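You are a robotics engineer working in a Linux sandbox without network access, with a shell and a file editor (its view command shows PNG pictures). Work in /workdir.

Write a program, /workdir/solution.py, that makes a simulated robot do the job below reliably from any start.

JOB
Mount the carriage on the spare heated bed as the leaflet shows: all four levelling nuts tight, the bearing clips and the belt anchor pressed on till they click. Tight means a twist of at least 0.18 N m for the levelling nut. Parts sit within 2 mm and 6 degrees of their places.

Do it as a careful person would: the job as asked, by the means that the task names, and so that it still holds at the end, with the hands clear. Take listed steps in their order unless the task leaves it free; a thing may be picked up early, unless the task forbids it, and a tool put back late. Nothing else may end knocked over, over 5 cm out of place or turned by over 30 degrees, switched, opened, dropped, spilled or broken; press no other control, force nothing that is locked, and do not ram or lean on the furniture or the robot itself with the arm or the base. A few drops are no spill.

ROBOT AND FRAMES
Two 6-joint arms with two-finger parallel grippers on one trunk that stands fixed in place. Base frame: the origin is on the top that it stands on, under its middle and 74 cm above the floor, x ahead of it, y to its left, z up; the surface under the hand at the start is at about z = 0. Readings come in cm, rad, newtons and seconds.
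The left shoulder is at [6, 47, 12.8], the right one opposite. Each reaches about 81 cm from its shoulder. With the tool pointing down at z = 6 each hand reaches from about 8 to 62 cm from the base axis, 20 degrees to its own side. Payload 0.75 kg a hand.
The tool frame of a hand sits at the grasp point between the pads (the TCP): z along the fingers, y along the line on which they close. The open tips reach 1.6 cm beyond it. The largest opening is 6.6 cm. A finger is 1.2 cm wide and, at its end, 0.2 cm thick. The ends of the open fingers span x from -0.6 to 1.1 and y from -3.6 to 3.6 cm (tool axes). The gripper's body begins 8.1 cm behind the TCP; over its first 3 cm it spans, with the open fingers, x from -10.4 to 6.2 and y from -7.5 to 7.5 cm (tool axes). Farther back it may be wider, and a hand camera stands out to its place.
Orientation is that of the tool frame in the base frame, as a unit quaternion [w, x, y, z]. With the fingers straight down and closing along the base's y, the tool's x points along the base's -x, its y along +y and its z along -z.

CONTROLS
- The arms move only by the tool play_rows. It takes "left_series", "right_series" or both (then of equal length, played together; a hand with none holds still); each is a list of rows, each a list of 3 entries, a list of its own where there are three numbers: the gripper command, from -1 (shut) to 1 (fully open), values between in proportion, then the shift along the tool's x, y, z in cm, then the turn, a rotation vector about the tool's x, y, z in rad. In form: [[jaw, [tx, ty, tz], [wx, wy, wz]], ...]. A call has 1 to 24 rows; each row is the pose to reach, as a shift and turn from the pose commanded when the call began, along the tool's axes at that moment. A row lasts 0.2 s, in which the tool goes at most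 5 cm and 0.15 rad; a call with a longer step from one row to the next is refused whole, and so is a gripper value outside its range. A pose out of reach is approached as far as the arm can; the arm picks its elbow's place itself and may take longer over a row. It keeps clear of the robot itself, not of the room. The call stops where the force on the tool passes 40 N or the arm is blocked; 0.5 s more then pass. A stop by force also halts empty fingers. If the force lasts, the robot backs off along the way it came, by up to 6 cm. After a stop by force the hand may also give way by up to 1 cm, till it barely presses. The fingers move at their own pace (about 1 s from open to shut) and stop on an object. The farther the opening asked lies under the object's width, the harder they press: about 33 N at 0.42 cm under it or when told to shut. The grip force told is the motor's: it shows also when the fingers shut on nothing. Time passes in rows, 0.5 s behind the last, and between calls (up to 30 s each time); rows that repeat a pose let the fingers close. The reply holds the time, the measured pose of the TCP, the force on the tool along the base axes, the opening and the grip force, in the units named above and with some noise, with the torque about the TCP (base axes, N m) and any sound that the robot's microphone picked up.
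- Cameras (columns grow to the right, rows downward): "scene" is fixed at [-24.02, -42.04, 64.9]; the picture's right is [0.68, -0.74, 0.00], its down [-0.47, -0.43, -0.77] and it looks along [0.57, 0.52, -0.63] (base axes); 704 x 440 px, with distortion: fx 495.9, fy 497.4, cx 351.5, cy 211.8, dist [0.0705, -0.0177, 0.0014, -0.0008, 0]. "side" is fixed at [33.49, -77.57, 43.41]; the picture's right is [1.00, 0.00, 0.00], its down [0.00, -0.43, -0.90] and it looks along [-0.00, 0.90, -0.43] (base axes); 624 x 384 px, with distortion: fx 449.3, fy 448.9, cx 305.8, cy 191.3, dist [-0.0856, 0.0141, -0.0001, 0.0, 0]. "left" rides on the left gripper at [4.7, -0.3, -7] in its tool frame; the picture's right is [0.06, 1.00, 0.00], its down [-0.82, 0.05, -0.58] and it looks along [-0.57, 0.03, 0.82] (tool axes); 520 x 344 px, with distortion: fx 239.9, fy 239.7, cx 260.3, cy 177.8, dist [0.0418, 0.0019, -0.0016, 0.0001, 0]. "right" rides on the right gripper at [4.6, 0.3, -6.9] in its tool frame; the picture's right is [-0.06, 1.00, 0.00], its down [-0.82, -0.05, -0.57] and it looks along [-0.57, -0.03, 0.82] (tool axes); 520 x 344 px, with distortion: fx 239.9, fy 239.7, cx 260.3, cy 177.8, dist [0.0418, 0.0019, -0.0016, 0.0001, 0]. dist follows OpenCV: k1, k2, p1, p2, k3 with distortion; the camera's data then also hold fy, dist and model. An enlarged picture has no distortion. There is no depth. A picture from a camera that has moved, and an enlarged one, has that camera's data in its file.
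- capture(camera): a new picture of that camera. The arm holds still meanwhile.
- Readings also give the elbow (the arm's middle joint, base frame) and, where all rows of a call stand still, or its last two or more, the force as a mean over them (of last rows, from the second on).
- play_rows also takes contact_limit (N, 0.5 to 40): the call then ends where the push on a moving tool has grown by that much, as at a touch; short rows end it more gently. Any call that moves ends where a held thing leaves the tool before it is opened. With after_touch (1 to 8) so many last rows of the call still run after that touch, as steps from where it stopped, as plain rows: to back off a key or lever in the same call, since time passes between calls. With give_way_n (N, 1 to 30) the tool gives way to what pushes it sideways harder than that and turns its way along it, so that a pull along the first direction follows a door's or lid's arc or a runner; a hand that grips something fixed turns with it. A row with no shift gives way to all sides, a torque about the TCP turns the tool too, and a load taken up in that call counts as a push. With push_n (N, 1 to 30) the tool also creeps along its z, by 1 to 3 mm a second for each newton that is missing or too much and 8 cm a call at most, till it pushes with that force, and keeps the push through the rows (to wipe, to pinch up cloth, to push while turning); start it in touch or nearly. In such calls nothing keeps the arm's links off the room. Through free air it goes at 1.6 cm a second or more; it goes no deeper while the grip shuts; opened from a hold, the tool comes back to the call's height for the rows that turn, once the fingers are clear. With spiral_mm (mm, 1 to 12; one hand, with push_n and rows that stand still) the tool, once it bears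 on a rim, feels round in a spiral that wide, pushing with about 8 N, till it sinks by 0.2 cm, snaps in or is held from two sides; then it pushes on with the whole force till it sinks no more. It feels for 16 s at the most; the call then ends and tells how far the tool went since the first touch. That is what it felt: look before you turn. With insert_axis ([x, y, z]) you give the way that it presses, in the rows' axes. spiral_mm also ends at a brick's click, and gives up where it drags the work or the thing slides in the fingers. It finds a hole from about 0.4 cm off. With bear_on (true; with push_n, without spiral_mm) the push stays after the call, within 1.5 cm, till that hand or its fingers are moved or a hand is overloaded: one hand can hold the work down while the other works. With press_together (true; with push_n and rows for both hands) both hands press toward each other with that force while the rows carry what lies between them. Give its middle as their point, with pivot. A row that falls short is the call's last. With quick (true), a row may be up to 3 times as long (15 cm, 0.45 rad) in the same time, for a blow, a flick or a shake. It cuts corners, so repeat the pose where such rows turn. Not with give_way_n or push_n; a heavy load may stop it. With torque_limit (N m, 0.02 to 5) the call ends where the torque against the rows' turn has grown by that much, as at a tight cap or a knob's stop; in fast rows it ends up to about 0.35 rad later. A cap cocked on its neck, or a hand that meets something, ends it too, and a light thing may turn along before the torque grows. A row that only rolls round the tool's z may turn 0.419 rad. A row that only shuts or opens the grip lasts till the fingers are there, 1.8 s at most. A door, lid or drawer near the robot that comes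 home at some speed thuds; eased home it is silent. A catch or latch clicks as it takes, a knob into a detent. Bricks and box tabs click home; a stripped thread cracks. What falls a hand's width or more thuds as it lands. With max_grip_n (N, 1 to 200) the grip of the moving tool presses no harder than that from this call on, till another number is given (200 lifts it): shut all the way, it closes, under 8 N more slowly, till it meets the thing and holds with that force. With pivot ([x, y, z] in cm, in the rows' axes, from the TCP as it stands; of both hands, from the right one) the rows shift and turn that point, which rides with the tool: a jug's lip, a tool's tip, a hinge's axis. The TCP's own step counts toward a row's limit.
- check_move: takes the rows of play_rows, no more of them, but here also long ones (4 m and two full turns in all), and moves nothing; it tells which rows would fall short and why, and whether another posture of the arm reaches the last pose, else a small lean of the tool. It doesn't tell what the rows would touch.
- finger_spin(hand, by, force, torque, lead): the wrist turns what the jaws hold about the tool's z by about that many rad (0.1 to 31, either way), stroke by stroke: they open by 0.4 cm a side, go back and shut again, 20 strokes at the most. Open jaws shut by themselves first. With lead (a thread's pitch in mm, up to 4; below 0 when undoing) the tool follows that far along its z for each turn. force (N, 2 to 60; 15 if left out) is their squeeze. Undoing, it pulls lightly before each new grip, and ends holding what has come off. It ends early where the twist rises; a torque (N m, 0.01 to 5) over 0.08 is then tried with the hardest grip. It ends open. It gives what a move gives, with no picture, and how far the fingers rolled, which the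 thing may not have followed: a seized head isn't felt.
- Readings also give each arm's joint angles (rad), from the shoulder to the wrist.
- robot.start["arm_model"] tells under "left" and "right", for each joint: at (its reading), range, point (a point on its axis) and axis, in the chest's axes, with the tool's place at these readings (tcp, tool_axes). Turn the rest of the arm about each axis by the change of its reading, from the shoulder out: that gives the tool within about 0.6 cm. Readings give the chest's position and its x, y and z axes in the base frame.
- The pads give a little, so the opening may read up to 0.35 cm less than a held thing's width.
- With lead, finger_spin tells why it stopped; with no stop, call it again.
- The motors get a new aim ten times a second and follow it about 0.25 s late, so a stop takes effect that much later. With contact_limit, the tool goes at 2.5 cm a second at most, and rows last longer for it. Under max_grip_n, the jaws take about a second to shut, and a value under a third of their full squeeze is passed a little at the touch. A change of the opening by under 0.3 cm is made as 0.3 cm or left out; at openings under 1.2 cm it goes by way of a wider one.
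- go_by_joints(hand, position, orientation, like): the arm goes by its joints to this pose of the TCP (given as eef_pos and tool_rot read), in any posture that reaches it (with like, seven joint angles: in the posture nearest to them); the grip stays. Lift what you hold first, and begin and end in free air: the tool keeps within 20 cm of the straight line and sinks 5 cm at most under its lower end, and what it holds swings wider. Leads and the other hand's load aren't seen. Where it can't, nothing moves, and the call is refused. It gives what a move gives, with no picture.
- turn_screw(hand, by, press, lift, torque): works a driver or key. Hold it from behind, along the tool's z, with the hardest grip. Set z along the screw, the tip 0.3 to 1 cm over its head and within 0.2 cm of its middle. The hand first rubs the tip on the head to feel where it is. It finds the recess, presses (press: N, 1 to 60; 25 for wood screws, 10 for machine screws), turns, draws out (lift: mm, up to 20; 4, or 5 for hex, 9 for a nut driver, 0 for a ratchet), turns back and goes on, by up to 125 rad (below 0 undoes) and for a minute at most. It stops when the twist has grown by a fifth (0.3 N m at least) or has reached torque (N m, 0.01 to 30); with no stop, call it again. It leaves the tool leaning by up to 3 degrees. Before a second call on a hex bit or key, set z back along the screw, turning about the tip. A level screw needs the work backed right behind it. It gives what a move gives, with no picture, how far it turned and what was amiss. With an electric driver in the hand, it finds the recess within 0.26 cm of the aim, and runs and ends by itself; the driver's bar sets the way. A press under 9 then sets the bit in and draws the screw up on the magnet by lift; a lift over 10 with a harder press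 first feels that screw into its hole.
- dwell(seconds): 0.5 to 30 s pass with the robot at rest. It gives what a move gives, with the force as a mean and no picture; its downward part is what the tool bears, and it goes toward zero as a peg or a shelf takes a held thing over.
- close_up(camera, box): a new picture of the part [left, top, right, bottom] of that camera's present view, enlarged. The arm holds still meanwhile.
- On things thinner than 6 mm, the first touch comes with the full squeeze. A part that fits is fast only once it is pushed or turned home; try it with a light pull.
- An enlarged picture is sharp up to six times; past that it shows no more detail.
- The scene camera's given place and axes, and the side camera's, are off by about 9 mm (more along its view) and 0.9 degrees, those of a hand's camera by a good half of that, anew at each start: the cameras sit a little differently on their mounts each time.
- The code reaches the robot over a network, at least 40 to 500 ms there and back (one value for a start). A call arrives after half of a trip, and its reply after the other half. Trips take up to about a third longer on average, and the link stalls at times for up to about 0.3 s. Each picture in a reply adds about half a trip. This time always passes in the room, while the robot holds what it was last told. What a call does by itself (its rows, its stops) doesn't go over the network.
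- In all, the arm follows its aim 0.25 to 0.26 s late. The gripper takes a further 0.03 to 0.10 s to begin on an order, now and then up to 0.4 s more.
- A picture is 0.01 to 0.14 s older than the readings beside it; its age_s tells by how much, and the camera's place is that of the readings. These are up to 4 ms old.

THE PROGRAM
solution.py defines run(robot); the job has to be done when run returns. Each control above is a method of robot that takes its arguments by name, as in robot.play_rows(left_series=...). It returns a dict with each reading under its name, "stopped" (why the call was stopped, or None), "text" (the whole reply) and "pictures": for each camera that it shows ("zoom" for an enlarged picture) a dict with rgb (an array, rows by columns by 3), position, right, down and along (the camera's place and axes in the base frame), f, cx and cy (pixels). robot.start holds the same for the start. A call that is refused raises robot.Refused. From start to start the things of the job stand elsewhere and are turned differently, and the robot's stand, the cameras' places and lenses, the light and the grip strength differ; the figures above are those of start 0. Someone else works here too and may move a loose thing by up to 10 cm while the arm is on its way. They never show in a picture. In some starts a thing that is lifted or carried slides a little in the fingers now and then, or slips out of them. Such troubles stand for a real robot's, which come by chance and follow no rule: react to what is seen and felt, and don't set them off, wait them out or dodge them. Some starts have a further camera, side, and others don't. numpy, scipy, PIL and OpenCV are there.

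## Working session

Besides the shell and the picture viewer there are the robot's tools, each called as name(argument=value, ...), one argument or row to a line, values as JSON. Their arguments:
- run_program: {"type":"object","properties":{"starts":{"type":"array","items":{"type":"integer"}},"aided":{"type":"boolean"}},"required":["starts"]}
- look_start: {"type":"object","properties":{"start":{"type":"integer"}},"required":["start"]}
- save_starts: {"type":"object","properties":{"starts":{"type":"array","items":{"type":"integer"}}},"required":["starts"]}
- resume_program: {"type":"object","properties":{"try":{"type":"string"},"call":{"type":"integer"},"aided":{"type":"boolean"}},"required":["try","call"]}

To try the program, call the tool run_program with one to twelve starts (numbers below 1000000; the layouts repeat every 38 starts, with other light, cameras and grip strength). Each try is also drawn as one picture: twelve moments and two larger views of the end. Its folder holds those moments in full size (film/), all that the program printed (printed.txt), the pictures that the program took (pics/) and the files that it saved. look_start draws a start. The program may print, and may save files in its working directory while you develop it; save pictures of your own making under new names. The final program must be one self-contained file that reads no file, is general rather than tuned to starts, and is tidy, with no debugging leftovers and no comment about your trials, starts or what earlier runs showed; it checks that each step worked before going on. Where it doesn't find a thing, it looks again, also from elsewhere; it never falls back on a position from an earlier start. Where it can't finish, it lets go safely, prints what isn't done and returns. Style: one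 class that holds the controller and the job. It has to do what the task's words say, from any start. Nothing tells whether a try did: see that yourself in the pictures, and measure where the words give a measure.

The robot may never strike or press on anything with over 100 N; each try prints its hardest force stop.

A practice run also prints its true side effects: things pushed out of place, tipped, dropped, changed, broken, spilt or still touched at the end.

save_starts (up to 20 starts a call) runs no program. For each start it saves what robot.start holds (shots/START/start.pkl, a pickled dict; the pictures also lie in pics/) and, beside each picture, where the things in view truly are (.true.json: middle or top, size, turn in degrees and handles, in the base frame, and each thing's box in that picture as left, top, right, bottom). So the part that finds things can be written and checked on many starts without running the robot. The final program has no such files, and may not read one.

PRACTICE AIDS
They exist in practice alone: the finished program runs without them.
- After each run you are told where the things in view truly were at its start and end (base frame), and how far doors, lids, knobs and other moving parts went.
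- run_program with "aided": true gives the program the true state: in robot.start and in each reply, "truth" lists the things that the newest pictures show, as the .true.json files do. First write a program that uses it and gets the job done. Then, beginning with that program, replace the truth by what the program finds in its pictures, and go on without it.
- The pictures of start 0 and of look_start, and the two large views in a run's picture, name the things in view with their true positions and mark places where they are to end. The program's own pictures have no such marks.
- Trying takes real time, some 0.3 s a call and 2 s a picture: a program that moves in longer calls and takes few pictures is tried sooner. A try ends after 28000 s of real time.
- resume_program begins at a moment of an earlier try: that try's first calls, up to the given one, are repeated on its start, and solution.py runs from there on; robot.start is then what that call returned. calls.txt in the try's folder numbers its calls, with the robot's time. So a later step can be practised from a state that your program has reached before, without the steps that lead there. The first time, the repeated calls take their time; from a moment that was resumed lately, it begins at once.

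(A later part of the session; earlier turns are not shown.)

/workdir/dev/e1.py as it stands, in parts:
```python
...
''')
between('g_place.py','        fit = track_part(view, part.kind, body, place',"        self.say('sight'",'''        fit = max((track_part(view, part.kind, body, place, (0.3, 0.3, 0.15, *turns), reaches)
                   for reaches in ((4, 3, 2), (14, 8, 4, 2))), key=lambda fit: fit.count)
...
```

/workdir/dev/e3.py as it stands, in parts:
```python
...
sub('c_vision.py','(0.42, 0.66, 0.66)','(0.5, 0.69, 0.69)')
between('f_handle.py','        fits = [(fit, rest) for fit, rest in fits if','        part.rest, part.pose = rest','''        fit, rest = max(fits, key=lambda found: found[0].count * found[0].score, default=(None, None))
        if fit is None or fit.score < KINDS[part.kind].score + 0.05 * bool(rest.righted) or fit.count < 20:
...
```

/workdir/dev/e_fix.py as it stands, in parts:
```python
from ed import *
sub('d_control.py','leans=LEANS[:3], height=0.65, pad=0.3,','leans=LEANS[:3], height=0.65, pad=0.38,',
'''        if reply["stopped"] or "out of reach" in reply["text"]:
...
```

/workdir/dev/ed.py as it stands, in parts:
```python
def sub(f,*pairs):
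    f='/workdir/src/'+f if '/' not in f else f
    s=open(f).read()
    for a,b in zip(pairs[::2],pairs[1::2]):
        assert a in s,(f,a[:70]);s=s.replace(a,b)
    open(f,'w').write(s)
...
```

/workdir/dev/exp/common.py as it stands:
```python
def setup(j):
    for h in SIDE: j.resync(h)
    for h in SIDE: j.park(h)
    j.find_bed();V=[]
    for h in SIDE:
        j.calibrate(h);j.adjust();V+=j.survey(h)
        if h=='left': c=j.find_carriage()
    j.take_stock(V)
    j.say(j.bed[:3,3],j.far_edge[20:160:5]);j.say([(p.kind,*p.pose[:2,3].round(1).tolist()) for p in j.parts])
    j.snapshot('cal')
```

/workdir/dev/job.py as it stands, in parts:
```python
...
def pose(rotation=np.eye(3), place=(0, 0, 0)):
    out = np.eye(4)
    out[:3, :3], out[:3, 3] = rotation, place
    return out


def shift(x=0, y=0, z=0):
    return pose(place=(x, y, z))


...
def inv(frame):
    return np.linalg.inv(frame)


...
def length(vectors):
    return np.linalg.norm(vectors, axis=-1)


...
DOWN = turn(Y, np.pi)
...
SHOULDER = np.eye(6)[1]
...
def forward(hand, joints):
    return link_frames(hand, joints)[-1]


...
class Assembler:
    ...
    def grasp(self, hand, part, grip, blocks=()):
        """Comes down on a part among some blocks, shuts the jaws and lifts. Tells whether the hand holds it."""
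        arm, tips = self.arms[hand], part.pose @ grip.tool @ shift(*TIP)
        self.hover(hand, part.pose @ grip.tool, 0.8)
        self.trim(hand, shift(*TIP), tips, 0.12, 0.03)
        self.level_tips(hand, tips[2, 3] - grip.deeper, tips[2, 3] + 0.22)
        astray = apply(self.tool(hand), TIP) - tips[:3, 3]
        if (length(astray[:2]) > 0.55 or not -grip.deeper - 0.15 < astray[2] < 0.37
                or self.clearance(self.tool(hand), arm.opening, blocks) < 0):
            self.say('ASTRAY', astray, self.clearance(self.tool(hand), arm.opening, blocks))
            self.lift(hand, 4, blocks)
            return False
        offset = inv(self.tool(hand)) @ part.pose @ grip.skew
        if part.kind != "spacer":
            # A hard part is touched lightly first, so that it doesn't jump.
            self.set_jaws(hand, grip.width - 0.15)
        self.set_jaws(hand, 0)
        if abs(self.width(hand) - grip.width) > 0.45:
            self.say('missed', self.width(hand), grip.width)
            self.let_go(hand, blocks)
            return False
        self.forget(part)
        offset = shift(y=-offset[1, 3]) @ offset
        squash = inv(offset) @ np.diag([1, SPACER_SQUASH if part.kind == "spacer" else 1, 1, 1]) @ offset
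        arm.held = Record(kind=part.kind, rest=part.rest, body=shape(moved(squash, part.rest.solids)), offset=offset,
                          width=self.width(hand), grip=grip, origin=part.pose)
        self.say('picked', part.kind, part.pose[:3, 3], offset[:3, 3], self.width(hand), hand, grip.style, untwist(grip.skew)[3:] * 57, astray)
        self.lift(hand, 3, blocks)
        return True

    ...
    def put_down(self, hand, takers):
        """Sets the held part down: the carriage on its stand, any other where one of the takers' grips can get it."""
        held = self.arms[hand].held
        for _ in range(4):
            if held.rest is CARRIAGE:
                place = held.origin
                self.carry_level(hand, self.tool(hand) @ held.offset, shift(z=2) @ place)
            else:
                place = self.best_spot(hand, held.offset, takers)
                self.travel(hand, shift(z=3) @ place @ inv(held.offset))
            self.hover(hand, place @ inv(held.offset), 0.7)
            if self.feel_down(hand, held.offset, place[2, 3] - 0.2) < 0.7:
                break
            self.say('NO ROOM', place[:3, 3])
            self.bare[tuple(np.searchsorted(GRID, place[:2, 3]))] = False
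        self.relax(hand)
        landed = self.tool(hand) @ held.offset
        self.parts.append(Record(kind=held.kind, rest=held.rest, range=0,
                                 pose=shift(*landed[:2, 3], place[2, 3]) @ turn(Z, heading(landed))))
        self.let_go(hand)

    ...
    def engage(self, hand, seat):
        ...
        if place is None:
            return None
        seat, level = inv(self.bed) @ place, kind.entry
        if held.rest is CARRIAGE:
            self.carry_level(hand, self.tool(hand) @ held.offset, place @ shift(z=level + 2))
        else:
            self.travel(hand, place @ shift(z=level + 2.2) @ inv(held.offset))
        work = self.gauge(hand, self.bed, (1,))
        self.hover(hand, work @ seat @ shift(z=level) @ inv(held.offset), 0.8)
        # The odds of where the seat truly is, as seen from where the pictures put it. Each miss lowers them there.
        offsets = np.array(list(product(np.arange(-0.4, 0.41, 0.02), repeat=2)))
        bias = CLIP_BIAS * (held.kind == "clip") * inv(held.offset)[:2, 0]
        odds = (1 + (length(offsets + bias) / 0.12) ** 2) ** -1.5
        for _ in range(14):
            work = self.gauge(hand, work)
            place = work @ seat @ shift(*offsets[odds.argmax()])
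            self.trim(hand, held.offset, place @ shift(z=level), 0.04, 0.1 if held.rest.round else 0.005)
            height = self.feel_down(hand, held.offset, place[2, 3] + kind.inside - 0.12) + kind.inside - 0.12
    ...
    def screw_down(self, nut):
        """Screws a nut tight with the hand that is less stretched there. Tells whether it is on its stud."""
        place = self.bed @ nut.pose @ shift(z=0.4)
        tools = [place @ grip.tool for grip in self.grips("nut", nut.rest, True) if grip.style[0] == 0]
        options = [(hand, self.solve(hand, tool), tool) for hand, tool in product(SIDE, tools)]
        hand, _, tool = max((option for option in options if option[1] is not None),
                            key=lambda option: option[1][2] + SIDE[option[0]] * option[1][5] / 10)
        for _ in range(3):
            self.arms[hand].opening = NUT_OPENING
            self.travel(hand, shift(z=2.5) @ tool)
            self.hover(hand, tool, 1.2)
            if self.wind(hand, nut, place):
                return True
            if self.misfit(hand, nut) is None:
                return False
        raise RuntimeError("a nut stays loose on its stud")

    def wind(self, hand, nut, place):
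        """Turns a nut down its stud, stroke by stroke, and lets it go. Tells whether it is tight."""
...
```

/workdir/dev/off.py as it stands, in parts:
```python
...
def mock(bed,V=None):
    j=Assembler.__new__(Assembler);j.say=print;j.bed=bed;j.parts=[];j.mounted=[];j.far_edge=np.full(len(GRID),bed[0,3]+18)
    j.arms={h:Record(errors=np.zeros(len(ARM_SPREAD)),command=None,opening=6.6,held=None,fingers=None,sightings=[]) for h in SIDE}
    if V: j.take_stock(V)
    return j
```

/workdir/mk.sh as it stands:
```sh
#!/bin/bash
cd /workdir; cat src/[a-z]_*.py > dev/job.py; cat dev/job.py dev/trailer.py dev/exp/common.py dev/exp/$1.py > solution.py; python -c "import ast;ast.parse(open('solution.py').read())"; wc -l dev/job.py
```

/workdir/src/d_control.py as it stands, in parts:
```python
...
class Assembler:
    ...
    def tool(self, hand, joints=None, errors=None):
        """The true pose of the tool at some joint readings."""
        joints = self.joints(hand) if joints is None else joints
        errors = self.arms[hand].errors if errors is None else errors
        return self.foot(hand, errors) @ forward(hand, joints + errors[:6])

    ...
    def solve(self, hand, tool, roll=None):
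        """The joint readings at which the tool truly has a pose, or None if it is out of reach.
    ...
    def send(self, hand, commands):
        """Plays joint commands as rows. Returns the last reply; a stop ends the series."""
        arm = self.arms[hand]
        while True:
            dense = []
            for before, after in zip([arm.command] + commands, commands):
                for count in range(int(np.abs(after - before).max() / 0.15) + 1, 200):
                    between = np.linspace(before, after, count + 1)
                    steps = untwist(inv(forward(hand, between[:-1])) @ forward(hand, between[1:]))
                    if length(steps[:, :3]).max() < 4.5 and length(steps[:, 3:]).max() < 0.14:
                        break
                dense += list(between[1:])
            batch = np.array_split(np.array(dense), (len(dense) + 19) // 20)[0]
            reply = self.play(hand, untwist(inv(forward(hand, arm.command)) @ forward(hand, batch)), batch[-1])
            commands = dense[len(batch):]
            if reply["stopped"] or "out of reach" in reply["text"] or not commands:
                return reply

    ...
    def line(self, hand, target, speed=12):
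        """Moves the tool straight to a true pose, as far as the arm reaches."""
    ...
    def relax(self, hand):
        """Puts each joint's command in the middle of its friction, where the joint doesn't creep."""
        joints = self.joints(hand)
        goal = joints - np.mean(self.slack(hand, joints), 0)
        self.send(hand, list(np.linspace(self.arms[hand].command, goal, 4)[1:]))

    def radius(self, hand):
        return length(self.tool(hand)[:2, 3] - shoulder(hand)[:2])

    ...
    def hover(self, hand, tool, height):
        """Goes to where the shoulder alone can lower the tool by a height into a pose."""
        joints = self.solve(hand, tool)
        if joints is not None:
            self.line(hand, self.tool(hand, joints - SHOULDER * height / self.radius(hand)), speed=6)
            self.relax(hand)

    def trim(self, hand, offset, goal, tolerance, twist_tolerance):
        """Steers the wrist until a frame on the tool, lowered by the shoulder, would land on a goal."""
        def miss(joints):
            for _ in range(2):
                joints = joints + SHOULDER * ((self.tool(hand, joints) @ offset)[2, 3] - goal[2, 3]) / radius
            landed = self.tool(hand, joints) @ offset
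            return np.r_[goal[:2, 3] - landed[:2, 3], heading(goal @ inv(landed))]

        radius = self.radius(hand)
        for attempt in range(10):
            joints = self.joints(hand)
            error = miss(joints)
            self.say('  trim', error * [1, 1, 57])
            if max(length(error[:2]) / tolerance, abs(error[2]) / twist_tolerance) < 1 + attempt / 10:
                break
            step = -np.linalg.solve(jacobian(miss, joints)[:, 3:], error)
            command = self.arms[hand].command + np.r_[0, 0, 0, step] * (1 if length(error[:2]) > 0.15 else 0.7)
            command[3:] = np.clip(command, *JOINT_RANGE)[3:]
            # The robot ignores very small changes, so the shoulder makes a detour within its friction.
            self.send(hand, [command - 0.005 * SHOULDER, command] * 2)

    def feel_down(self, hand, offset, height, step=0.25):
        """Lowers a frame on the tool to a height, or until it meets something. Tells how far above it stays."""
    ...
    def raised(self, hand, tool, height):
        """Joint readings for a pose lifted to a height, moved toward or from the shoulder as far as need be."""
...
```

```bash
cd /workdir/dev; python - <<'E'
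from ed import *
sub('d_control.py','''if reply["stopped"] or "out of reach" in reply["text"] or not commands:''','''if reply["stopped"] or not commands:''')
E
cat ../src/[a-z]_*.py > job.py; python g.py 46 154 480 486 left | cut -c1-150; python g.py 46 154 482 482 right | cut -c1-150; python g.py 47 153 167 173 left | cut -c1-150;  python g.py 47 153 169 169 right | cut -c1-150
```

```text
480 play_rows 813.0 [42.24, 4.21, 19.19] [7.5, -7.1, 1.5] 3.2 26.0 [ 0.85  0.55  0.    0.92  0.04  1.4  -0.36] None None
481 play_rows 816.5 [23.19, 34.97, 20.87] [3.9, -2.1, 1.5] 3.2 25.9 [ 0.41 -0.6   0.    2.2   0.22  1.42 -1.1 ] None None
482 play_rows 819.4 [12.6, 39.68, 11.52] [3.8, -1.0, 2.3] 3.2 25.4 [ 0.2  -1.07  0.    2.7   0.3   1.44 -1.42] None None
483 go_by_joints 820.3 [12.6, 39.72, 11.49] [1.2, -1.9, 0.5] 3.2 25.9 [ 0.2  -1.07  0.    2.7   0.3   1.44 -1.43] None None
484 play_rows 822.4 [22.23, 23.29, 8.83] [-3.4, 2.6, -1.1] 3.2 25.5 [ 0.83 -0.27  0.    2.38  0.29  0.79 -0.98] None None
485 capture None None None None None [0] None None
486 play_rows 825.0 [22.27, 23.22, 7.38] [0.6, -1.3, 3.6] 3.2 25.5 [ 0.83 -0.24  0.    2.42  0.31  0.72 -1.03] None None
482 play_rows 819.4 [33.37, -47.23, 20.19] [0.1, 0.4, -0.5] 4.28 0.0 [ 0.   -0.28  0.    1.95 -0.01  1.47 -0.01] None None
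167 play_rows 287.0 [22.19, 23.91, 7.81] [0.0, -0.1, -4.1] 2.38 0.0 [ 0.81 -0.25  0.    2.41  0.31  0.78 -1.02] None None
168 close_up None None None None None [0] None None
169 play_rows 289.6 [13.27, 38.65, 10.4] [3.6, -3.2, 1.8] 2.38 0.2 [ 0.3  -0.98  0.    2.72  0.3   1.34 -1.35] None None
170 go_by_joints 290.4 [13.23, 38.67, 10.4] [1.9, -3.6, 0.5] 2.38 0.1 [ 0.3  -0.98  0.    2.72  0.3   1.34 -1.36] None None
171 play_rows 293.5 [22.84, 41.88, 16.6] [-3.3, -0.2, -2.3] 2.38 0.1 [ 0.16 -0.62  0.    2.33  0.12  1.41 -0.65] None None
172 play_rows 296.5 [33.4, 47.7, 20.03] [-4.4, -0.5, -2.4] 2.38 0.1 [ 0.02 -0.25  0.    1.93 -0.07  1.5   0.04] None None
173 play_rows 299.7 [33.48, 47.74, 20.13] [-3.7, 0.2, -1.7] 2.38 0.1 [ 0.02 -0.25  0.    1.93 -0.07  1.5   0.05] None None
169 play_rows 289.6 [33.82, -46.82, 20.21] [0.2, -0.2, 0.5] 2.48 0.1 [ 0.01 -0.27  0.    1.94 -0.01  1.46 -0.04] None None
```

```bash
cd /workdir/dev; python - <<'E'
from ed import *
sub('d_control.py','''        """Goes to where the shoulder alone can lower the tool by a height into a pose."""
        joints = self.solve(hand, tool)
        if joints is not None:
            self.line(hand, self.tool(hand, joints - SHOULDER * height / self.radius(hand)), speed=6)
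            self.relax(hand)
''','''        """Goes to where the shoulder alone can lower the tool by a height into a pose. Tells whether it got there."""
        joints = self.solve(hand, tool)
        if joints is not None:
            self.line(hand, self.tool(hand, joints - SHOULDER * height / self.radius(hand)), speed=6)
            self.relax(hand)
        return length(self.tool(hand)[:2, 3] - tool[:2, 3]) < 2
''','''            if max(length(error[:2]) / tolerance, abs(error[2]) / twist_tolerance) < 1 + attempt / 10:
                break
''','''            close = max(length(error[:2]) / tolerance, abs(error[2]) / twist_tolerance) < 1 + attempt / 10
            if close or length(error[:2]) > 4:
                break
''')
sub('f_handle.py','''        self.hover(hand, part.pose @ grip.tool, 0.8)
''','''        if not self.hover(hand, part.pose @ grip.tool, 0.8):
            return False
''','''            self.hover(hand, place @ inv(held.offset), 0.7)
            if self.feel_down(hand, held.offset, place[2, 3] - 0.2) < 0.7:
''','''            if (self.hover(hand, place @ inv(held.offset), 0.7)
                    and self.feel_down(hand, held.offset, place[2, 3] - 0.2) < 0.95):
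''')
sub('g_place.py','''        self.hover(hand, work @ seat @ shift(z=level) @ inv(held.offset), 0.8)
''','''        if not self.hover(hand, work @ seat @ shift(z=level) @ inv(held.offset), 0.8):
            return None
''','''            self.hover(hand, tool, 1.2)
            if self.wind(hand, nut, place):
''','''            if self.hover(hand, tool, 1.2) and self.wind(hand, nut, place):
''')
E
cat ../src/[a-z]_*.py > job.py; grep -h "  trim" ../runs/04[5-8]_start*/dev.txt | python -c "
import sys,re,numpy as np
A=np.array([[float(x) for x in re.findall(r'\[([^\]]*)\]',l)[1].split()] for l in sys.stdin]);d=np.hypot(A[:,0],A[:,1]);print(len(d),np.sort(d)[-30:].round(2))"
python - <<'E'
from off import *
j=mock(shift(34.6,18,1.1))
for q in ([0.83,-0.27,2.38,0.29,0.79,-0.98],[0.81,-0.25,2.41,0.31,0.78,-1.02]):
    t=forward('left',np.array(q))
    for h in (10,14,18): r=j.raised('left',t,h);print(t[:3,3],h,forward('left',r)[:3,3],r)
t=shift(22.3,34,6.4)@DOWN
for h in (0,10,14,18): r=j.raised('left',t,h);print(t[:3,3],h,forward('left',r)[:3,3],r)
E
```

```text
8929 [ 0.63  0.64  0.64  0.64  0.65  0.66  0.66  0.69  0.7   0.71  0.71  0.72
  0.74  0.77  0.89  0.93  1.02  1.05  1.44  1.46  4.57  4.71  5.55  5.95
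  6.55  6.94 14.35 25.39 25.43 48.56]
[22.28 23.19  9.01] 10 [22.56 22.77 10.  ] [ 0.83 -0.27  2.34  0.28  0.83 -0.96]
[22.28 23.19  9.01] 14 [23.69 21.12 14.  ] [ 0.84 -0.27  2.19  0.25  0.96 -0.9 ]
[22.28 23.19  9.01] 18 [24.54 19.88 18.  ] [ 0.85 -0.26  2.04  0.22  1.1  -0.86]
[21.96 24.01  7.65] 10 [22.54 23.19 10.  ] [ 0.82 -0.26  2.33  0.28  0.87 -0.98]
[21.96 24.01  7.65] 14 [23.39 21.96 14.  ] [ 0.82 -0.28  2.2   0.25  1.01 -0.92]
[21.96 24.01  7.65] 18 [24.25 20.73 18.  ] [ 0.83 -0.26  2.05  0.23  1.14 -0.87]
[22.3 34.   6.4] 0 [22.69 33.69  6.4 ] [ 0.67 -0.31  2.48 -0.    0.98  0.67]
[22.3 34.   6.4] 10 [24.25 32.44 10.  ] [ 0.67 -0.31  2.34 -0.    1.12  0.67]
[22.3 34.   6.4] 14 [25.43 31.51 14.  ] [ 0.67 -0.32  2.2  -0.    1.26  0.67]
[22.3 34.   6.4] 18 [26.21 30.88 18.  ] [ 0.67 -0.32  2.06 -0.    1.4   0.67]
```

```bash
cd /workdir; ./mk.sh full; rm -f /tmp/sp.pkl
```

```text
1897 dev/job.py
```

run_program(
  starts=[211,221,222,223,224,225,226,227,228,229,230,231],
)

```text
start 211: the program ran to its end; ended at 2694 s after 1428 calls; force stops 0; side effects: none; picture: runs/049_start211/film.png
truly, at the start (base frame, cm): bed carriage middle [40.1, 55.3, 1.5], turned -99.0 degrees; silicone spacer middle [22.0, 2.0, 0.9], turned -3.0 degrees; linear bearing middle [38.5, 2.2, 0.7], turned -134.0 degrees; silicone spacer middle [19.9, -14.4, 0.9], turned 162.0 degrees; linear bearing middle [29.6, -3.6, 0.7], turned -146.0 degrees; silicone spacer middle [34.5, -22.9, 0.9], turned 93.0 degrees; linear bearing middle [5.7, 5.5, 0.7], turned -142.0 degrees; silicone spacer middle [49.4, -8.7, 0.9], turned 173.0 degrees; linear bearing middle [44.6, -21.0, 0.7], turned 50.0 degrees; levelling nut middle [51.5, 12.1, 0.5],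 turned -66.0 degrees; levelling nut middle [52.6, 1.6, 0.5], turned 132.0 degrees; levelling nut middle [50.4, 33.5, 0.5], turned 39.0 degrees; levelling nut middle [7.4, -8.0, 0.5], turned 27.0 degrees; bearing clip middle [22.3, 34.0, 1.0], turned 26.0 degrees; bearing clip middle [61.4, -14.0, 1.0], turned -154.0 degrees; bearing clip middle [47.3, -2.5, 1.0], turned 93.0 degrees
truly, at the end (base frame, cm): bed carriage middle [34.7, 18.2, 3.5], turned -90.0 degrees; silicone spacer middle [42.2, 8.1, 2.0], turned -173.0 degrees; linear bearing middle [38.0, 12.9, 4.0], turned 90.0 degrees; silicone spacer middle [27.2, 28.0, 2.0], turned -172.0 degrees; linear bearing middle [31.2, 23.4, 4.0], turned -90.0 degrees; silicone spacer middle [42.3, 28.1, 2.0], turned 83.0 degrees; linear bearing middle [38.0, 23.4, 4.0], turned -90.0 degrees; silicone spacer middle [27.2, 8.0, 2.0], turned 175.0 degrees; linear bearing middle [31.2, 13.0, 4.0], turned -90.0 degrees; levelling nut middle [42.2, 28.1, 3.8], turned -180.0 degrees; levelling nut middle [27.2, 8.1, 3.8], turned 174.0 degrees; levelling nut middle [42.2, 8.1, 3.8], turned 168.0 degrees; levelling nut middle [27.2, 28.1, 3.8], turned -60.0 degrees; bearing clip middle [31.3, 23.4, 4.3], turned 90.0 degrees; bearing clip middle [38.1, 23.4, 4.3], turned 90.0 degrees; bearing clip middle [31.3, 13.0, 4.3], turned -90.0 degrees
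press None stops None

start 221: the program ran to its end; ended at 4076 s after 2163 calls; force stops 0; side effects: none; picture: runs/049_start221/film.png
truly, at the start (base frame, cm): bed carriage middle [31.6, 41.3, 1.8], turned -141.0 degrees; silicone spacer middle [27.9, -31.8, 0.9], turned 103.0 degrees; linear bearing middle [48.6, 5.2, 0.7], turned -73.0 degrees; silicone spacer middle [4.2, -16.2, 0.9], turned -32.0 degrees; linear bearing middle [43.4, -7.6, 0.7], turned -47.0 degrees; silicone spacer middle [57.6, -23.1, 0.9], turned -150.0 degrees; linear bearing middle [45.9, -22.6, 0.7], turned -38.0 degrees; silicone spacer middle [18.7, -22.6, 0.9], turned 8.0 degrees; linear bearing middle [35.0, -32.9, 0.7], turned -92.0 degrees; levelling nut middle [53.1, 19.3, 0.5], turned -89.0 degrees; levelling nut middle [45.0, -15.4, 0.5], turned -125.0 degrees; levelling nut middle [28.6, -26.2, 0.5], turned -33.0 degrees; levelling nut middle [17.6, -9.8, 0.5], turned -82.0 degrees; bearing clip middle [33.2, -6.3, 1.0], turned -112.0 degrees; bearing clip middle [53.8, -10.5, 1.0], turned 133.0 degrees; bearing clip middle [29.9, -16.9, 1.0], turned 136.0 degrees
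truly, at the end (base frame, cm): bed carriage middle [34.8, 8.1, 3.5], turned 90.0 degrees; silicone spacer middle [27.3, -1.9, 2.0], turned 127.0 degrees; linear bearing middle [38.1, 2.9, 4.0], turned -90.0 degrees; silicone spacer middle [27.3, 18.1, 2.0], turned 22.0 degrees; linear bearing middle [38.2, 13.3, 4.0], turned -90.0 degrees; silicone spacer middle [42.2, 18.0, 2.0], turned -145.0 degrees; linear bearing middle [31.4, 13.3, 4.0], turned 90.0 degrees; silicone spacer middle [42.3, -1.9, 2.0], turned 10.0 degrees; linear bearing middle [31.3, 2.9, 4.0], turned -90.0 degrees; levelling nut middle [27.2, 18.1, 3.8], turned -91.0 degrees; levelling nut middle [42.2, 18.1, 3.8], turned 178.0 degrees; levelling nut middle [27.2, -1.9, 3.8], turned -46.0 degrees; levelling nut middle [42.2, -1.9, 3.8], turned -129.0 degrees; bearing clip middle [31.3, 2.9, 4.3], turned -90.0 degrees; bearing clip middle [38.2, 13.3, 4.4], turned 90.0 degrees; bearing clip middle [38.1, 2.9, 4.3], turned 90.0 degrees
Not done: no anchor could be picked up. Still to be mounted: anchor.
press None stops None

start 222: the program ran to its end; ended at 2652 s after 1512 calls; force stops 0; side effects: none; picture: runs/049_start222/film.png
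truly, at the start (base frame, cm): bed carriage middle [31.0, 40.6, 1.8], turned -84.0 degrees; silicone spacer middle [41.9, -29.3, 0.9], turned -96.0 degrees; linear bearing middle [51.4, 15.9, 0.7], turned -76.0 degrees; silicone spacer middle [51.3, -2.1, 0.9], turned -71.0 degrees; linear bearing middle [14.5, -9.8, 0.7], turned -138.0 degrees; silicone spacer middle [29.4, -14.4, 0.9], turned -95.0 degrees; linear bearing middle [24.0, -7.2, 0.7], turned -2.0 degrees; silicone spacer middle [43.7, -23.2, 0.9], turned 60.0 degrees; linear bearing middle [41.0, -7.8, 0.7], turned -19.0 degrees; levelling nut middle [48.1, -7.0, 0.5], turned 56.0 degrees; levelling nut middle [11.5, -18.4, 0.5], turned -5.0 degrees; levelling nut middle [60.4, -23.2, 0.5], turned 76.0 degrees; levelling nut middle [19.7, -21.1, 0.5], turned -173.0 degrees; bearing clip middle [49.8, 7.3, 1.0], turned 121.0 degrees; bearing clip middle [21.0, -2.1, 1.0], turned -169.0 degrees; bearing clip middle [9.1, -1.0, 1.0], turned -74.0 degrees
truly, at the end (base frame, cm): bed carriage middle [34.7, 8.0, 3.5], turned -90.0 degrees; silicone spacer middle [27.3, -2.0, 2.0], turned -54.0 degrees; linear bearing middle [31.3, 13.3, 4.0], turned 90.0 degrees; silicone spacer middle [42.2, 18.0, 2.0], turned -95.0 degrees; linear bearing middle [38.1, 2.8, 4.0], turned 90.0 degrees; silicone spacer middle [27.2, 17.9, 2.0], turned -83.0 degrees; linear bearing middle [38.1, 13.2, 4.0], turned 89.0 degrees; silicone spacer middle [42.2, -2.0, 2.0], turned 115.0 degrees; linear bearing middle [31.3, 2.8, 4.0], turned 90.0 degrees; levelling nut middle [27.2, 18.0, 3.8], turned 78.0 degrees; levelling nut middle [27.3, -2.0, 3.8], turned -64.0 degrees; levelling nut middle [42.2, 18.0, 3.8], turned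 56.0 degrees; levelling nut middle [42.3, -2.0, 3.8], turned 173.0 degrees; bearing clip middle [38.1, 13.2, 4.3], turned -90.0 degrees; bearing clip middle [31.3, 13.2, 4.3], turned -90.0 degrees; bearing clip middle [31.3, 2.8, 4.3], turned -90.0 degrees
press None stops None

start 223: the program ran to its end; ended at 2864 s after 1712 calls; force stops 0; side effects: none; picture: runs/049_start223/film.png
truly, at the start (base frame, cm): bed carriage middle [31.5, 39.3, 1.8], turned 88.0 degrees; silicone spacer middle [31.4, -28.8, 0.9], turned 15.0 degrees; linear bearing middle [25.6, -24.9, 0.7], turned 38.0 degrees; silicone spacer middle [44.3, -13.6, 0.9], turned 177.0 degrees; linear bearing middle [20.1, -21.0, 0.7], turned -43.0 degrees; silicone spacer middle [21.7, 5.2, 0.9], turned -92.0 degrees; linear bearing middle [15.5, -1.1, 0.7], turned -134.0 degrees; silicone spacer middle [43.8, -8.6, 0.9], turned -12.0 degrees; linear bearing middle [11.8, -29.0, 0.7], turned 137.0 degrees; levelling nut middle [52.4, -14.4, 0.5], turned 66.0 degrees; levelling nut middle [50.9, -5.3, 0.5], turned 9.0 degrees; levelling nut middle [51.4, 2.1, 0.5], turned -32.0 degrees; levelling nut middle [47.9, 21.9, 0.5], turned -84.0 degrees; bearing clip middle [48.8, 14.4, 1.0], turned 162.0 degrees; bearing clip middle [48.4, 7.8, 1.0], turned 31.0 degrees; bearing clip middle [20.3, -26.6, 1.0], turned 107.0 degrees
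truly, at the end (base frame, cm): bed carriage middle [34.7, 8.1, 3.5], turned -90.0 degrees; linear bearing middle [31.3, 13.3, 4.0], turned 90.0 degrees; linear bearing middle [31.2, 2.9, 4.0], turned -90.0 degrees; silicone spacer middle [27.3, 18.0, 2.0], turned -81.0 degrees; linear bearing middle [38.1, 2.9, 4.0], turned 90.0 degrees; silicone spacer middle [42.3, -2.0, 2.0], turned 23.0 degrees; linear bearing middle [38.1, 13.3, 4.0], turned 90.0 degrees; levelling nut middle [42.3, -2.0, 3.8], turned 72.0 degrees; levelling nut middle [27.3, -2.0, 3.8], turned -10.0 degrees; levelling nut middle [42.3, 18.0, 3.8], turned -154.0 degrees; levelling nut middle [27.3, 18.0, 3.8], turned -159.0 degrees; bearing clip middle [38.1, 2.9, 4.3], turned 90.0 degrees; bearing clip middle [31.3, 2.9, 4.3], turned -90.0 degrees; bearing clip middle [31.3, 13.3, 4.3], turned -90.0 degrees; bearing clip middle [38.1, 13.3, 4.3], turned -90.0 degrees; belt anchor middle [34.7, 8.1, 4.4], turned 90.0 degrees
press None stops None

start 224: the program ran to its end; ended at 2950 s after 1637 calls; force stops 1, the hardest at 40 N; side effects: none; picture: runs/049_start224/film.png
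truly, at the start (base frame, cm): bed carriage middle [27.7, 36.7, 1.6], turned 157.0 degrees; silicone spacer middle [16.4, -2.2, 0.9], turned -54.0 degrees; linear bearing middle [52.4, 11.4, 0.7], turned -38.0 degrees; silicone spacer middle [41.7, -7.6, 0.9], turned 22.0 degrees; linear bearing middle [50.7, -10.0, 0.7], turned 63.0 degrees; silicone spacer middle [14.3, -15.6, 0.9], turned 31.0 degrees; linear bearing middle [44.9, -21.1, 0.7], turned 6.0 degrees; silicone spacer middle [49.0, -28.8, 0.9], turned 106.0 degrees; linear bearing middle [23.5, -7.9, 0.7], turned -44.0 degrees; levelling nut middle [12.9, -23.7, 0.5], turned 169.0 degrees; levelling nut middle [50.0, 4.8, 0.5], turned -48.0 degrees; levelling nut middle [52.1, -18.5, 0.5], turned -157.0 degrees; levelling nut middle [50.0, -4.4, 0.5], turned 175.0 degrees; bearing clip middle [16.7, 10.4, 1.0], turned -17.0 degrees; bearing clip middle [48.2, 17.0, 1.0], turned -161.0 degrees; bearing clip middle [28.4, -20.4, 1.0], turned -135.0 degrees
truly, at the end (base frame, cm): bed carriage middle [34.7, 8.0, 3.5], turned 90.0 degrees; silicone spacer middle [27.3, 17.9, 2.0], turned -21.0 degrees; linear bearing middle [31.2, 13.2, 4.0], turned -90.0 degrees; silicone spacer middle [42.3, 17.9, 2.0], turned -19.0 degrees; linear bearing middle [38.0, 13.3, 4.0], turned 90.0 degrees; silicone spacer middle [42.2, -2.1, 2.0], turned 35.0 degrees; linear bearing middle [31.2, 2.8, 4.0], turned 90.0 degrees; silicone spacer middle [27.2, -2.0, 2.0], turned 127.0 degrees; linear bearing middle [38.0, 2.8, 4.0], turned -90.0 degrees; levelling nut middle [42.2, -2.0, 3.8], turned 124.0 degrees; levelling nut middle [27.2, 18.0, 3.8], turned -103.0 degrees; levelling nut middle [27.2, -2.0, 3.8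], turned -159.0 degrees; levelling nut middle [42.2, 18.0, 3.8], turned 130.0 degrees; bearing clip middle [31.3, 2.8, 4.3], turned -90.0 degrees; bearing clip middle [38.1, 2.8, 4.3], turned 90.0 degrees; bearing clip middle [31.3, 13.2, 4.3], turned -90.0 degrees
press None stops 1, the hardest at 40 N

start 225: the program ran to its end; ended at 2361 s after 1537 calls; force stops 0; side effects: none; picture: runs/049_start225/film.png
truly, at the start (base frame, cm): bed carriage middle [32.6, 31.8, 1.8], turned 163.0 degrees; silicone spacer middle [44.0, -8.7, 0.9], turned -87.0 degrees; linear bearing middle [54.2, -34.1, 0.7], turned -106.0 degrees; silicone spacer middle [30.7, -10.9, 0.9], turned -121.0 degrees; linear bearing middle [16.5, 11.8, 0.7], turned -120.0 degrees; silicone spacer middle [28.3, -26.8, 0.9], turned -66.0 degrees; linear bearing middle [21.5, -32.4, 0.7], turned -130.0 degrees; silicone spacer middle [40.5, -21.3, 0.9], turned -82.0 degrees; linear bearing middle [61.3, -13.8, 0.7], turned 108.0 degrees; levelling nut middle [56.9, -22.8, 0.5], turned 162.0 degrees; levelling nut middle [49.6, 8.3, 0.5], turned -63.0 degrees; levelling nut middle [48.7, -31.1, 0.5], turned -40.0 degrees; levelling nut middle [55.4, -16.1, 0.5], turned 47.0 degrees; bearing clip middle [48.2, -15.4, 1.0], turned -2.0 degrees; bearing clip middle [21.3, -3.6, 1.0], turned 70.0 degrees; bearing clip middle [26.3, -10.0, 1.0], turned 166.0 degrees
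truly, at the end (base frame, cm): bed carriage middle [34.7, 8.1, 3.5], turned 90.0 degrees; silicone spacer middle [27.3, -2.0, 2.0], turned -71.0 degrees; linear bearing middle [31.3, 2.9, 4.0], turned -92.0 degrees; silicone spacer middle [27.2, 18.0, 2.0], turned -112.0 degrees; linear bearing middle [38.1, 2.9, 4.0], turned 90.0 degrees; silicone spacer middle [42.3, -1.9, 2.0], turned -21.0 degrees; linear bearing middle [31.3, 13.3, 4.0], turned -90.0 degrees; silicone spacer middle [42.2, 18.0, 2.0], turned -97.0 degrees; linear bearing middle [38.0, 13.3, 4.0], turned 90.0 degrees; levelling nut middle [42.2, -2.0, 3.8], turned 179.0 degrees; levelling nut middle [27.2, 18.0, 3.8], turned -111.0 degrees; levelling nut middle [27.2, -2.0, 3.8], turned -23.0 degrees; levelling nut middle [42.2, 18.0, 3.8], turned 19.0 degrees; bearing clip middle [31.3, 2.9, 4.3], turned -90.0 degrees; bearing clip middle [38.1, 2.9, 4.3], turned -90.0 degrees; bearing clip middle [31.3, 13.3, 4.3], turned -90.0 degrees
press None stops None

start 226: the program ran to its end; ended at 3000 s after 1632 calls; force stops 0; side effects: none; picture: runs/049_start226/film.png
truly, at the start (base frame, cm): bed carriage middle [49.4, 42.8, 1.7], turned -17.0 degrees; silicone spacer middle [32.0, -30.5, 0.9], turned 134.0 degrees; linear bearing middle [17.0, 5.2, 0.7], turned 176.0 degrees; silicone spacer middle [30.3, -24.0, 0.9], turned -72.0 degrees; linear bearing middle [18.8, -16.1, 0.7], turned -176.0 degrees; silicone spacer middle [18.9, -31.2, 0.9], turned -27.0 degrees; linear bearing middle [54.1, -27.3, 0.7], turned -83.0 degrees; silicone spacer middle [20.6, 0.6, 0.9], turned 117.0 degrees; linear bearing middle [27.8, -33.2, 0.7], turned 35.0 degrees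; levelling nut middle [50.8, 18.1, 0.5], turned 42.0 degrees; levelling nut middle [29.4, -10.5, 0.5], turned 24.0 degrees; levelling nut middle [43.8, -15.1, 0.5], turned -179.0 degrees; levelling nut middle [51.5, 4.3, 0.5], turned -136.0 degrees; bearing clip middle [48.1, -3.2, 1.0], turned 24.0 degrees; bearing clip middle [41.9, -24.8, 1.0], turned 18.0 degrees; bearing clip middle [14.9, -1.7, 1.0], turned 63.0 degrees
truly, at the end (base frame, cm): bed carriage middle [34.7, 8.1, 3.5], turned -90.0 degrees; silicone spacer middle [42.2, -1.9, 2.0], turned -157.0 degrees; linear bearing middle [38.1, 2.9, 4.0], turned -91.0 degrees; linear bearing middle [31.3, 2.9, 4.0], turned -90.0 degrees; silicone spacer middle [27.2, -2.0, 2.0], turned -7.0 degrees; linear bearing middle [38.1, 13.4, 4.0], turned -90.0 degrees; silicone spacer middle [27.3, 18.0, 2.0], turned 155.0 degrees; linear bearing middle [31.3, 13.4, 4.0], turned 90.0 degrees; levelling nut middle [27.2, 18.1, 3.8], turned 22.0 degrees; levelling nut middle [27.2, -1.9, 3.8], turned -5.0 degrees; levelling nut middle [42.2, -1.9, 3.8], turned -168.0 degrees; levelling nut middle [42.2, 18.1, 3.8], turned 104.0 degrees; bearing clip middle [38.1, 13.3, 4.3], turned -90.0 degrees; bearing clip middle [31.3, 2.9, 4.3], turned -90.0 degrees; bearing clip middle [38.1, 2.9, 4.3], turned -90.0 degrees; bearing clip middle [31.3, 13.3, 4.3], turned 90.0 degrees
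press None stops None

start 227: the program ran to its end; ended at 2735 s after 1593 calls; force stops 0; side effects: none; picture: runs/049_start227/film.png
truly, at the start (base frame, cm): bed carriage middle [37.4, 40.5, 1.8], turned 93.0 degrees; silicone spacer middle [19.7, 6.8, 0.9], turned -172.0 degrees; linear bearing middle [46.1, -17.1, 0.7], turned 108.0 degrees; silicone spacer middle [41.1, -15.7, 0.9], turned 49.0 degrees; linear bearing middle [30.6, -7.5, 0.7], turned 73.0 degrees; silicone spacer middle [9.2, -6.4, 0.9], turned 22.0 degrees; linear bearing middle [19.6, 14.6, 0.7], turned -55.0 degrees; silicone spacer middle [16.5, -15.1, 0.9], turned -149.0 degrees; linear bearing middle [47.8, 1.1, 0.7], turned -111.0 degrees; levelling nut middle [54.2, -11.2, 0.5], turned -68.0 degrees; levelling nut middle [19.9, -3.0, 0.5], turned -120.0 degrees; levelling nut middle [48.7, 7.3, 0.5], turned 43.0 degrees; levelling nut middle [51.5, -24.4, 0.5], turned 71.0 degrees; bearing clip middle [54.0, -18.2, 1.0], turned 124.0 degrees; bearing clip middle [43.0, -22.5, 1.0], turned 131.0 degrees; bearing clip middle [60.8, -25.4, 1.0], turned 177.0 degrees
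truly, at the end (base frame, cm): bed carriage middle [34.7, 8.1, 3.5], turned 90.0 degrees; silicone spacer middle [42.3, -1.9, 2.0], turned -157.0 degrees; linear bearing middle [31.2, 13.4, 4.0], turned 90.0 degrees; silicone spacer middle [27.2, 18.0, 2.0], turned 6.0 degrees; linear bearing middle [38.0, 3.0, 4.0], turned 90.0 degrees; silicone spacer middle [27.3, -1.9, 2.0], turned -161.0 degrees; linear bearing middle [38.0, 13.4, 4.0], turned -90.0 degrees; levelling nut middle [42.2, 18.0, 3.8], turned 38.0 degrees; levelling nut middle [42.2, -2.0, 3.8], turned -168.0 degrees; levelling nut middle [27.2, 18.0, 3.8], turned -3.0 degrees; levelling nut middle [27.2, -2.0, 3.8], turned 74.0 degrees; bearing clip middle [31.3, 2.9, 4.3], turned 90.0 degrees; bearing clip middle [38.1, 2.9, 4.3], turned 90.0 degrees; bearing clip middle [38.1, 13.3, 4.3], turned 90.0 degrees; bearing clip middle [31.3, 13.3, 4.3], turned 90.0 degrees; belt anchor middle [34.7, 8.1, 4.4], turned -90.0 degrees
press None stops None

start 228: the program ran to its end; ended at 2483 s after 1559 calls; force stops 1, the hardest at 40 N; side effects: none; picture: runs/049_start228/film.png
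truly, at the start (base frame, cm): bed carriage middle [35.9, 36.7, 1.9], turned 180.0 degrees; silicone spacer middle [19.2, -1.1, 0.9], turned 89.0 degrees; linear bearing middle [22.8, -21.1, 0.7], turned 86.0 degrees; silicone spacer middle [45.9, -17.6, 0.9], turned 175.0 degrees; linear bearing middle [41.6, -12.2, 0.7], turned 26.0 degrees; silicone spacer middle [8.8, -14.0, 0.9], turned -115.0 degrees; linear bearing middle [48.3, 18.5, 0.7], turned -29.0 degrees; silicone spacer middle [23.2, -14.0, 0.9], turned -141.0 degrees; linear bearing middle [55.9, -11.7, 0.7], turned 67.0 degrees; levelling nut middle [48.4, 0.2, 0.5], turned -101.0 degrees; levelling nut middle [21.1, -31.1, 0.5], turned 8.0 degrees; levelling nut middle [54.4, -17.6, 0.5], turned 127.0 degrees; levelling nut middle [46.4, -23.8, 0.5], turned -53.0 degrees; bearing clip middle [17.3, 3.2, 1.0], turned -65.0 degrees; bearing clip middle [22.3, -7.3, 1.0], turned -76.0 degrees; bearing clip middle [19.1, -16.5, 1.0], turned -76.0 degrees
truly, at the end (base frame, cm): bed carriage middle [34.7, 8.1, 3.5], turned 90.0 degrees; silicone spacer middle [27.3, 18.0, 2.0], turned 95.0 degrees; linear bearing middle [31.2, 2.9, 4.0], turned 90.0 degrees; silicone spacer middle [27.2, -2.0, 2.0], turned -176.0 degrees; linear bearing middle [38.0, 2.8, 4.0], turned 89.0 degrees; silicone spacer middle [42.2, -1.9, 2.0], turned -112.0 degrees; linear bearing middle [31.3, 13.3, 4.0], turned -90.0 degrees; silicone spacer middle [42.3, 18.0, 2.0], turned 172.0 degrees; linear bearing middle [38.1, 13.3, 4.0], turned 90.0 degrees; levelling nut middle [27.2, 18.0, 3.8], turned -116.0 degrees; levelling nut middle [27.2, -2.0, 3.8], turned -39.0 degrees; levelling nut middle [42.2, 18.0, 3.8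], turned 99.0 degrees; levelling nut middle [42.2, -2.0, 3.8], turned -23.0 degrees; bearing clip middle [38.1, 2.9, 4.3], turned -90.0 degrees; bearing clip middle [31.3, 13.3, 4.3], turned -90.0 degrees; bearing clip middle [31.3, 2.9, 4.3], turned -90.0 degrees
press None stops 1, the hardest at 40 N

start 229: the program ran to its end; ended at 2653 s after 1644 calls; force stops 0; side effects: none; picture: runs/049_start229/film.png
truly, at the start (base frame, cm): bed carriage middle [41.1, 37.9, 1.3], turned 92.0 degrees; silicone spacer middle [42.6, -1.7, 0.9], turned 0.0 degrees; linear bearing middle [37.9, -8.1, 0.7], turned -169.0 degrees; silicone spacer middle [39.9, -15.3, 0.9], turned -25.0 degrees; linear bearing middle [16.4, 11.4, 0.7], turned 78.0 degrees; silicone spacer middle [28.8, -2.1, 0.9], turned 156.0 degrees; linear bearing middle [6.7, -15.5, 0.7], turned -92.0 degrees; silicone spacer middle [33.6, -28.5, 0.9], turned -42.0 degrees; linear bearing middle [39.2, -20.3, 0.7], turned 164.0 degrees; levelling nut middle [8.2, -10.9, 0.5], turned 112.0 degrees; levelling nut middle [10.2, 11.6, 0.5], turned -96.0 degrees; levelling nut middle [22.1, -5.2, 0.5], turned 152.0 degrees; levelling nut middle [42.6, -7.3, 0.5], turned -177.0 degrees; bearing clip middle [52.6, -19.3, 1.0], turned -154.0 degrees; bearing clip middle [46.4, -0.7, 1.0], turned -75.0 degrees; bearing clip middle [27.2, -27.4, 1.0], turned 28.0 degrees
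truly, at the end (base frame, cm): bed carriage middle [29.7, 13.1, 3.5], turned 90.0 degrees; silicone spacer middle [22.4, 23.0, 2.0], turned -24.0 degrees; linear bearing middle [26.4, 18.4, 4.0], turned -90.0 degrees; silicone spacer middle [37.3, 23.0, 2.0], turned -50.0 degrees; linear bearing middle [33.1, 7.9, 4.0], turned -90.0 degrees; silicone spacer middle [37.2, 3.0, 2.0], turned 175.0 degrees; linear bearing middle [33.1, 18.3, 4.0], turned -91.0 degrees; silicone spacer middle [22.2, 3.1, 2.0], turned -6.0 degrees; linear bearing middle [26.3, 8.0, 4.0], turned -90.0 degrees; levelling nut middle [22.3, 23.1, 3.8], turned 112.0 degrees; levelling nut middle [37.3, 23.0, 3.8], turned -156.0 degrees; levelling nut middle [22.3, 3.1, 3.8], turned 114.0 degrees; levelling nut middle [37.3, 3.0, 3.8], turned 164.0 degrees; bearing clip middle [33.1, 18.3, 4.3], turned 90.0 degrees; bearing clip middle [26.3, 18.3, 4.3], turned 89.0 degrees; bearing clip middle [26.3, 7.9, 4.3], turned 90.0 degrees
press None stops None

start 230: the program ran to its end; ended at 2481 s after 1481 calls; force stops 0; side effects: none; picture: runs/049_start230/film.png
truly, at the start (base frame, cm): bed carriage middle [29.7, 44.6, 1.9], turned 158.0 degrees; silicone spacer middle [30.6, -3.2, 0.9], turned -92.0 degrees; linear bearing middle [25.7, -22.5, 0.7], turned 39.0 degrees; silicone spacer middle [47.1, -7.9, 0.9], turned -166.0 degrees; linear bearing middle [11.9, -27.6, 0.7], turned 15.0 degrees; silicone spacer middle [24.8, -7.8, 0.9], turned -118.0 degrees; linear bearing middle [2.5, -22.3, 0.7], turned -100.0 degrees; silicone spacer middle [25.9, -26.9, 0.9], turned 26.0 degrees; linear bearing middle [42.7, 10.5, 0.7], turned 150.0 degrees;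 levelling nut middle [40.0, -8.4, 0.5], turned 132.0 degrees; levelling nut middle [31.4, -26.7, 0.5], turned -116.0 degrees; levelling nut middle [47.0, 4.9, 0.5], turned -158.0 degrees; levelling nut middle [41.9, -15.8, 0.5], turned 168.0 degrees; bearing clip middle [36.9, -21.0, 1.0], turned -161.0 degrees; bearing clip middle [9.1, 5.8, 1.0], turned 102.0 degrees; bearing clip middle [15.3, -3.9, 1.0], turned 111.0 degrees
truly, at the end (base frame, cm): bed carriage middle [29.7, 13.1, 3.5], turned 90.0 degrees; silicone spacer middle [37.2, 3.0, 2.0], turned -83.0 degrees; linear bearing middle [26.3, 7.9, 4.0], turned 90.0 degrees; silicone spacer middle [37.2, 23.1, 2.0], turned 141.0 degrees; linear bearing middle [33.1, 18.4, 4.0], turned 89.0 degrees; linear bearing middle [26.3, 18.4, 4.0], turned -90.0 degrees; silicone spacer middle [22.3, 3.0, 2.0], turned 37.0 degrees; linear bearing middle [33.1, 7.9, 4.0], turned -91.0 degrees; levelling nut middle [37.3, 3.1, 3.8], turned 101.0 degrees; levelling nut middle [37.3, 23.1, 3.8], turned -169.0 degrees; levelling nut middle [22.3, 23.1, 3.8], turned 165.0 degrees; levelling nut middle [22.3, 3.1, 3.8], turned 140.0 degrees; bearing clip middle [26.3, 7.9, 4.3], turned -90.0 degrees; bearing clip middle [33.1, 18.3, 4.3], turned 90.0 degrees; bearing clip middle [33.1, 7.9, 4.3], turned 90.0 degrees; bearing clip middle [26.3, 18.3, 4.3], turned 90.0 degrees
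press None stops None

start 231: the program ran to its end; ended at 2550 s after 1553 calls; force stops 0; side effects: none; picture: runs/049_start231/film.png
truly, at the start (base frame, cm): bed carriage middle [35.4, 41.1, 1.9], turned 136.0 degrees; silicone spacer middle [50.8, -14.3, 0.9], turned -128.0 degrees; linear bearing middle [18.7, 12.9, 0.7], turned 5.0 degrees; silicone spacer middle [49.9, -35.7, 0.9], turned -125.0 degrees; linear bearing middle [28.6, -13.6, 0.7], turned 18.0 degrees; silicone spacer middle [26.4, -20.2, 0.9], turned 85.0 degrees; linear bearing middle [4.8, -18.8, 0.7], turned 168.0 degrees; silicone spacer middle [24.0, -8.0, 0.9], turned -145.0 degrees; linear bearing middle [14.5, -7.2, 0.7], turned 6.0 degrees; levelling nut middle [49.9, 4.7, 0.5], turned 66.0 degrees; levelling nut middle [48.2, 21.2, 0.5], turned -77.0 degrees; levelling nut middle [43.0, -12.8, 0.5], turned -66.0 degrees; levelling nut middle [49.6, -7.4, 0.5], turned 84.0 degrees; bearing clip middle [39.5, -24.7, 1.0], turned -5.0 degrees; bearing clip middle [19.9, -16.8, 1.0], turned -103.0 degrees; bearing clip middle [61.5, -14.3, 1.0], turned -30.0 degrees
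truly, at the end (base frame, cm): bed carriage middle [34.7, 8.0, 3.5], turned 90.0 degrees; silicone spacer middle [42.3, 18.0, 2.0], turned -141.0 degrees; linear bearing middle [38.1, 2.9, 4.0], turned 90.0 degrees; silicone spacer middle [27.3, 18.0, 2.0], turned -36.0 degrees; linear bearing middle [31.3, 2.8, 4.0], turned 89.0 degrees; silicone spacer middle [27.3, -2.0, 2.0], turned 82.0 degrees; linear bearing middle [38.1, 13.2, 4.0], turned 90.0 degrees; silicone spacer middle [42.2, -2.0, 2.0], turned -112.0 degrees; linear bearing middle [31.3, 13.2, 4.0], turned -90.0 degrees; levelling nut middle [42.2, 18.0, 3.8], turned -55.0 degrees; levelling nut middle [27.2, 18.0, 3.8], turned -123.0 degrees; levelling nut middle [27.2, -2.0, 3.8], turned -71.0 degrees; levelling nut middle [42.2, -2.0, 3.8], turned 99.0 degrees; bearing clip middle [31.3, 13.2, 4.3], turned 90.0 degrees; bearing clip middle [31.3, 2.8, 4.3], turned -90.0 degrees; bearing clip middle [38.1, 13.2, 4.3], turned 90.0 degrees
press None stops None
```

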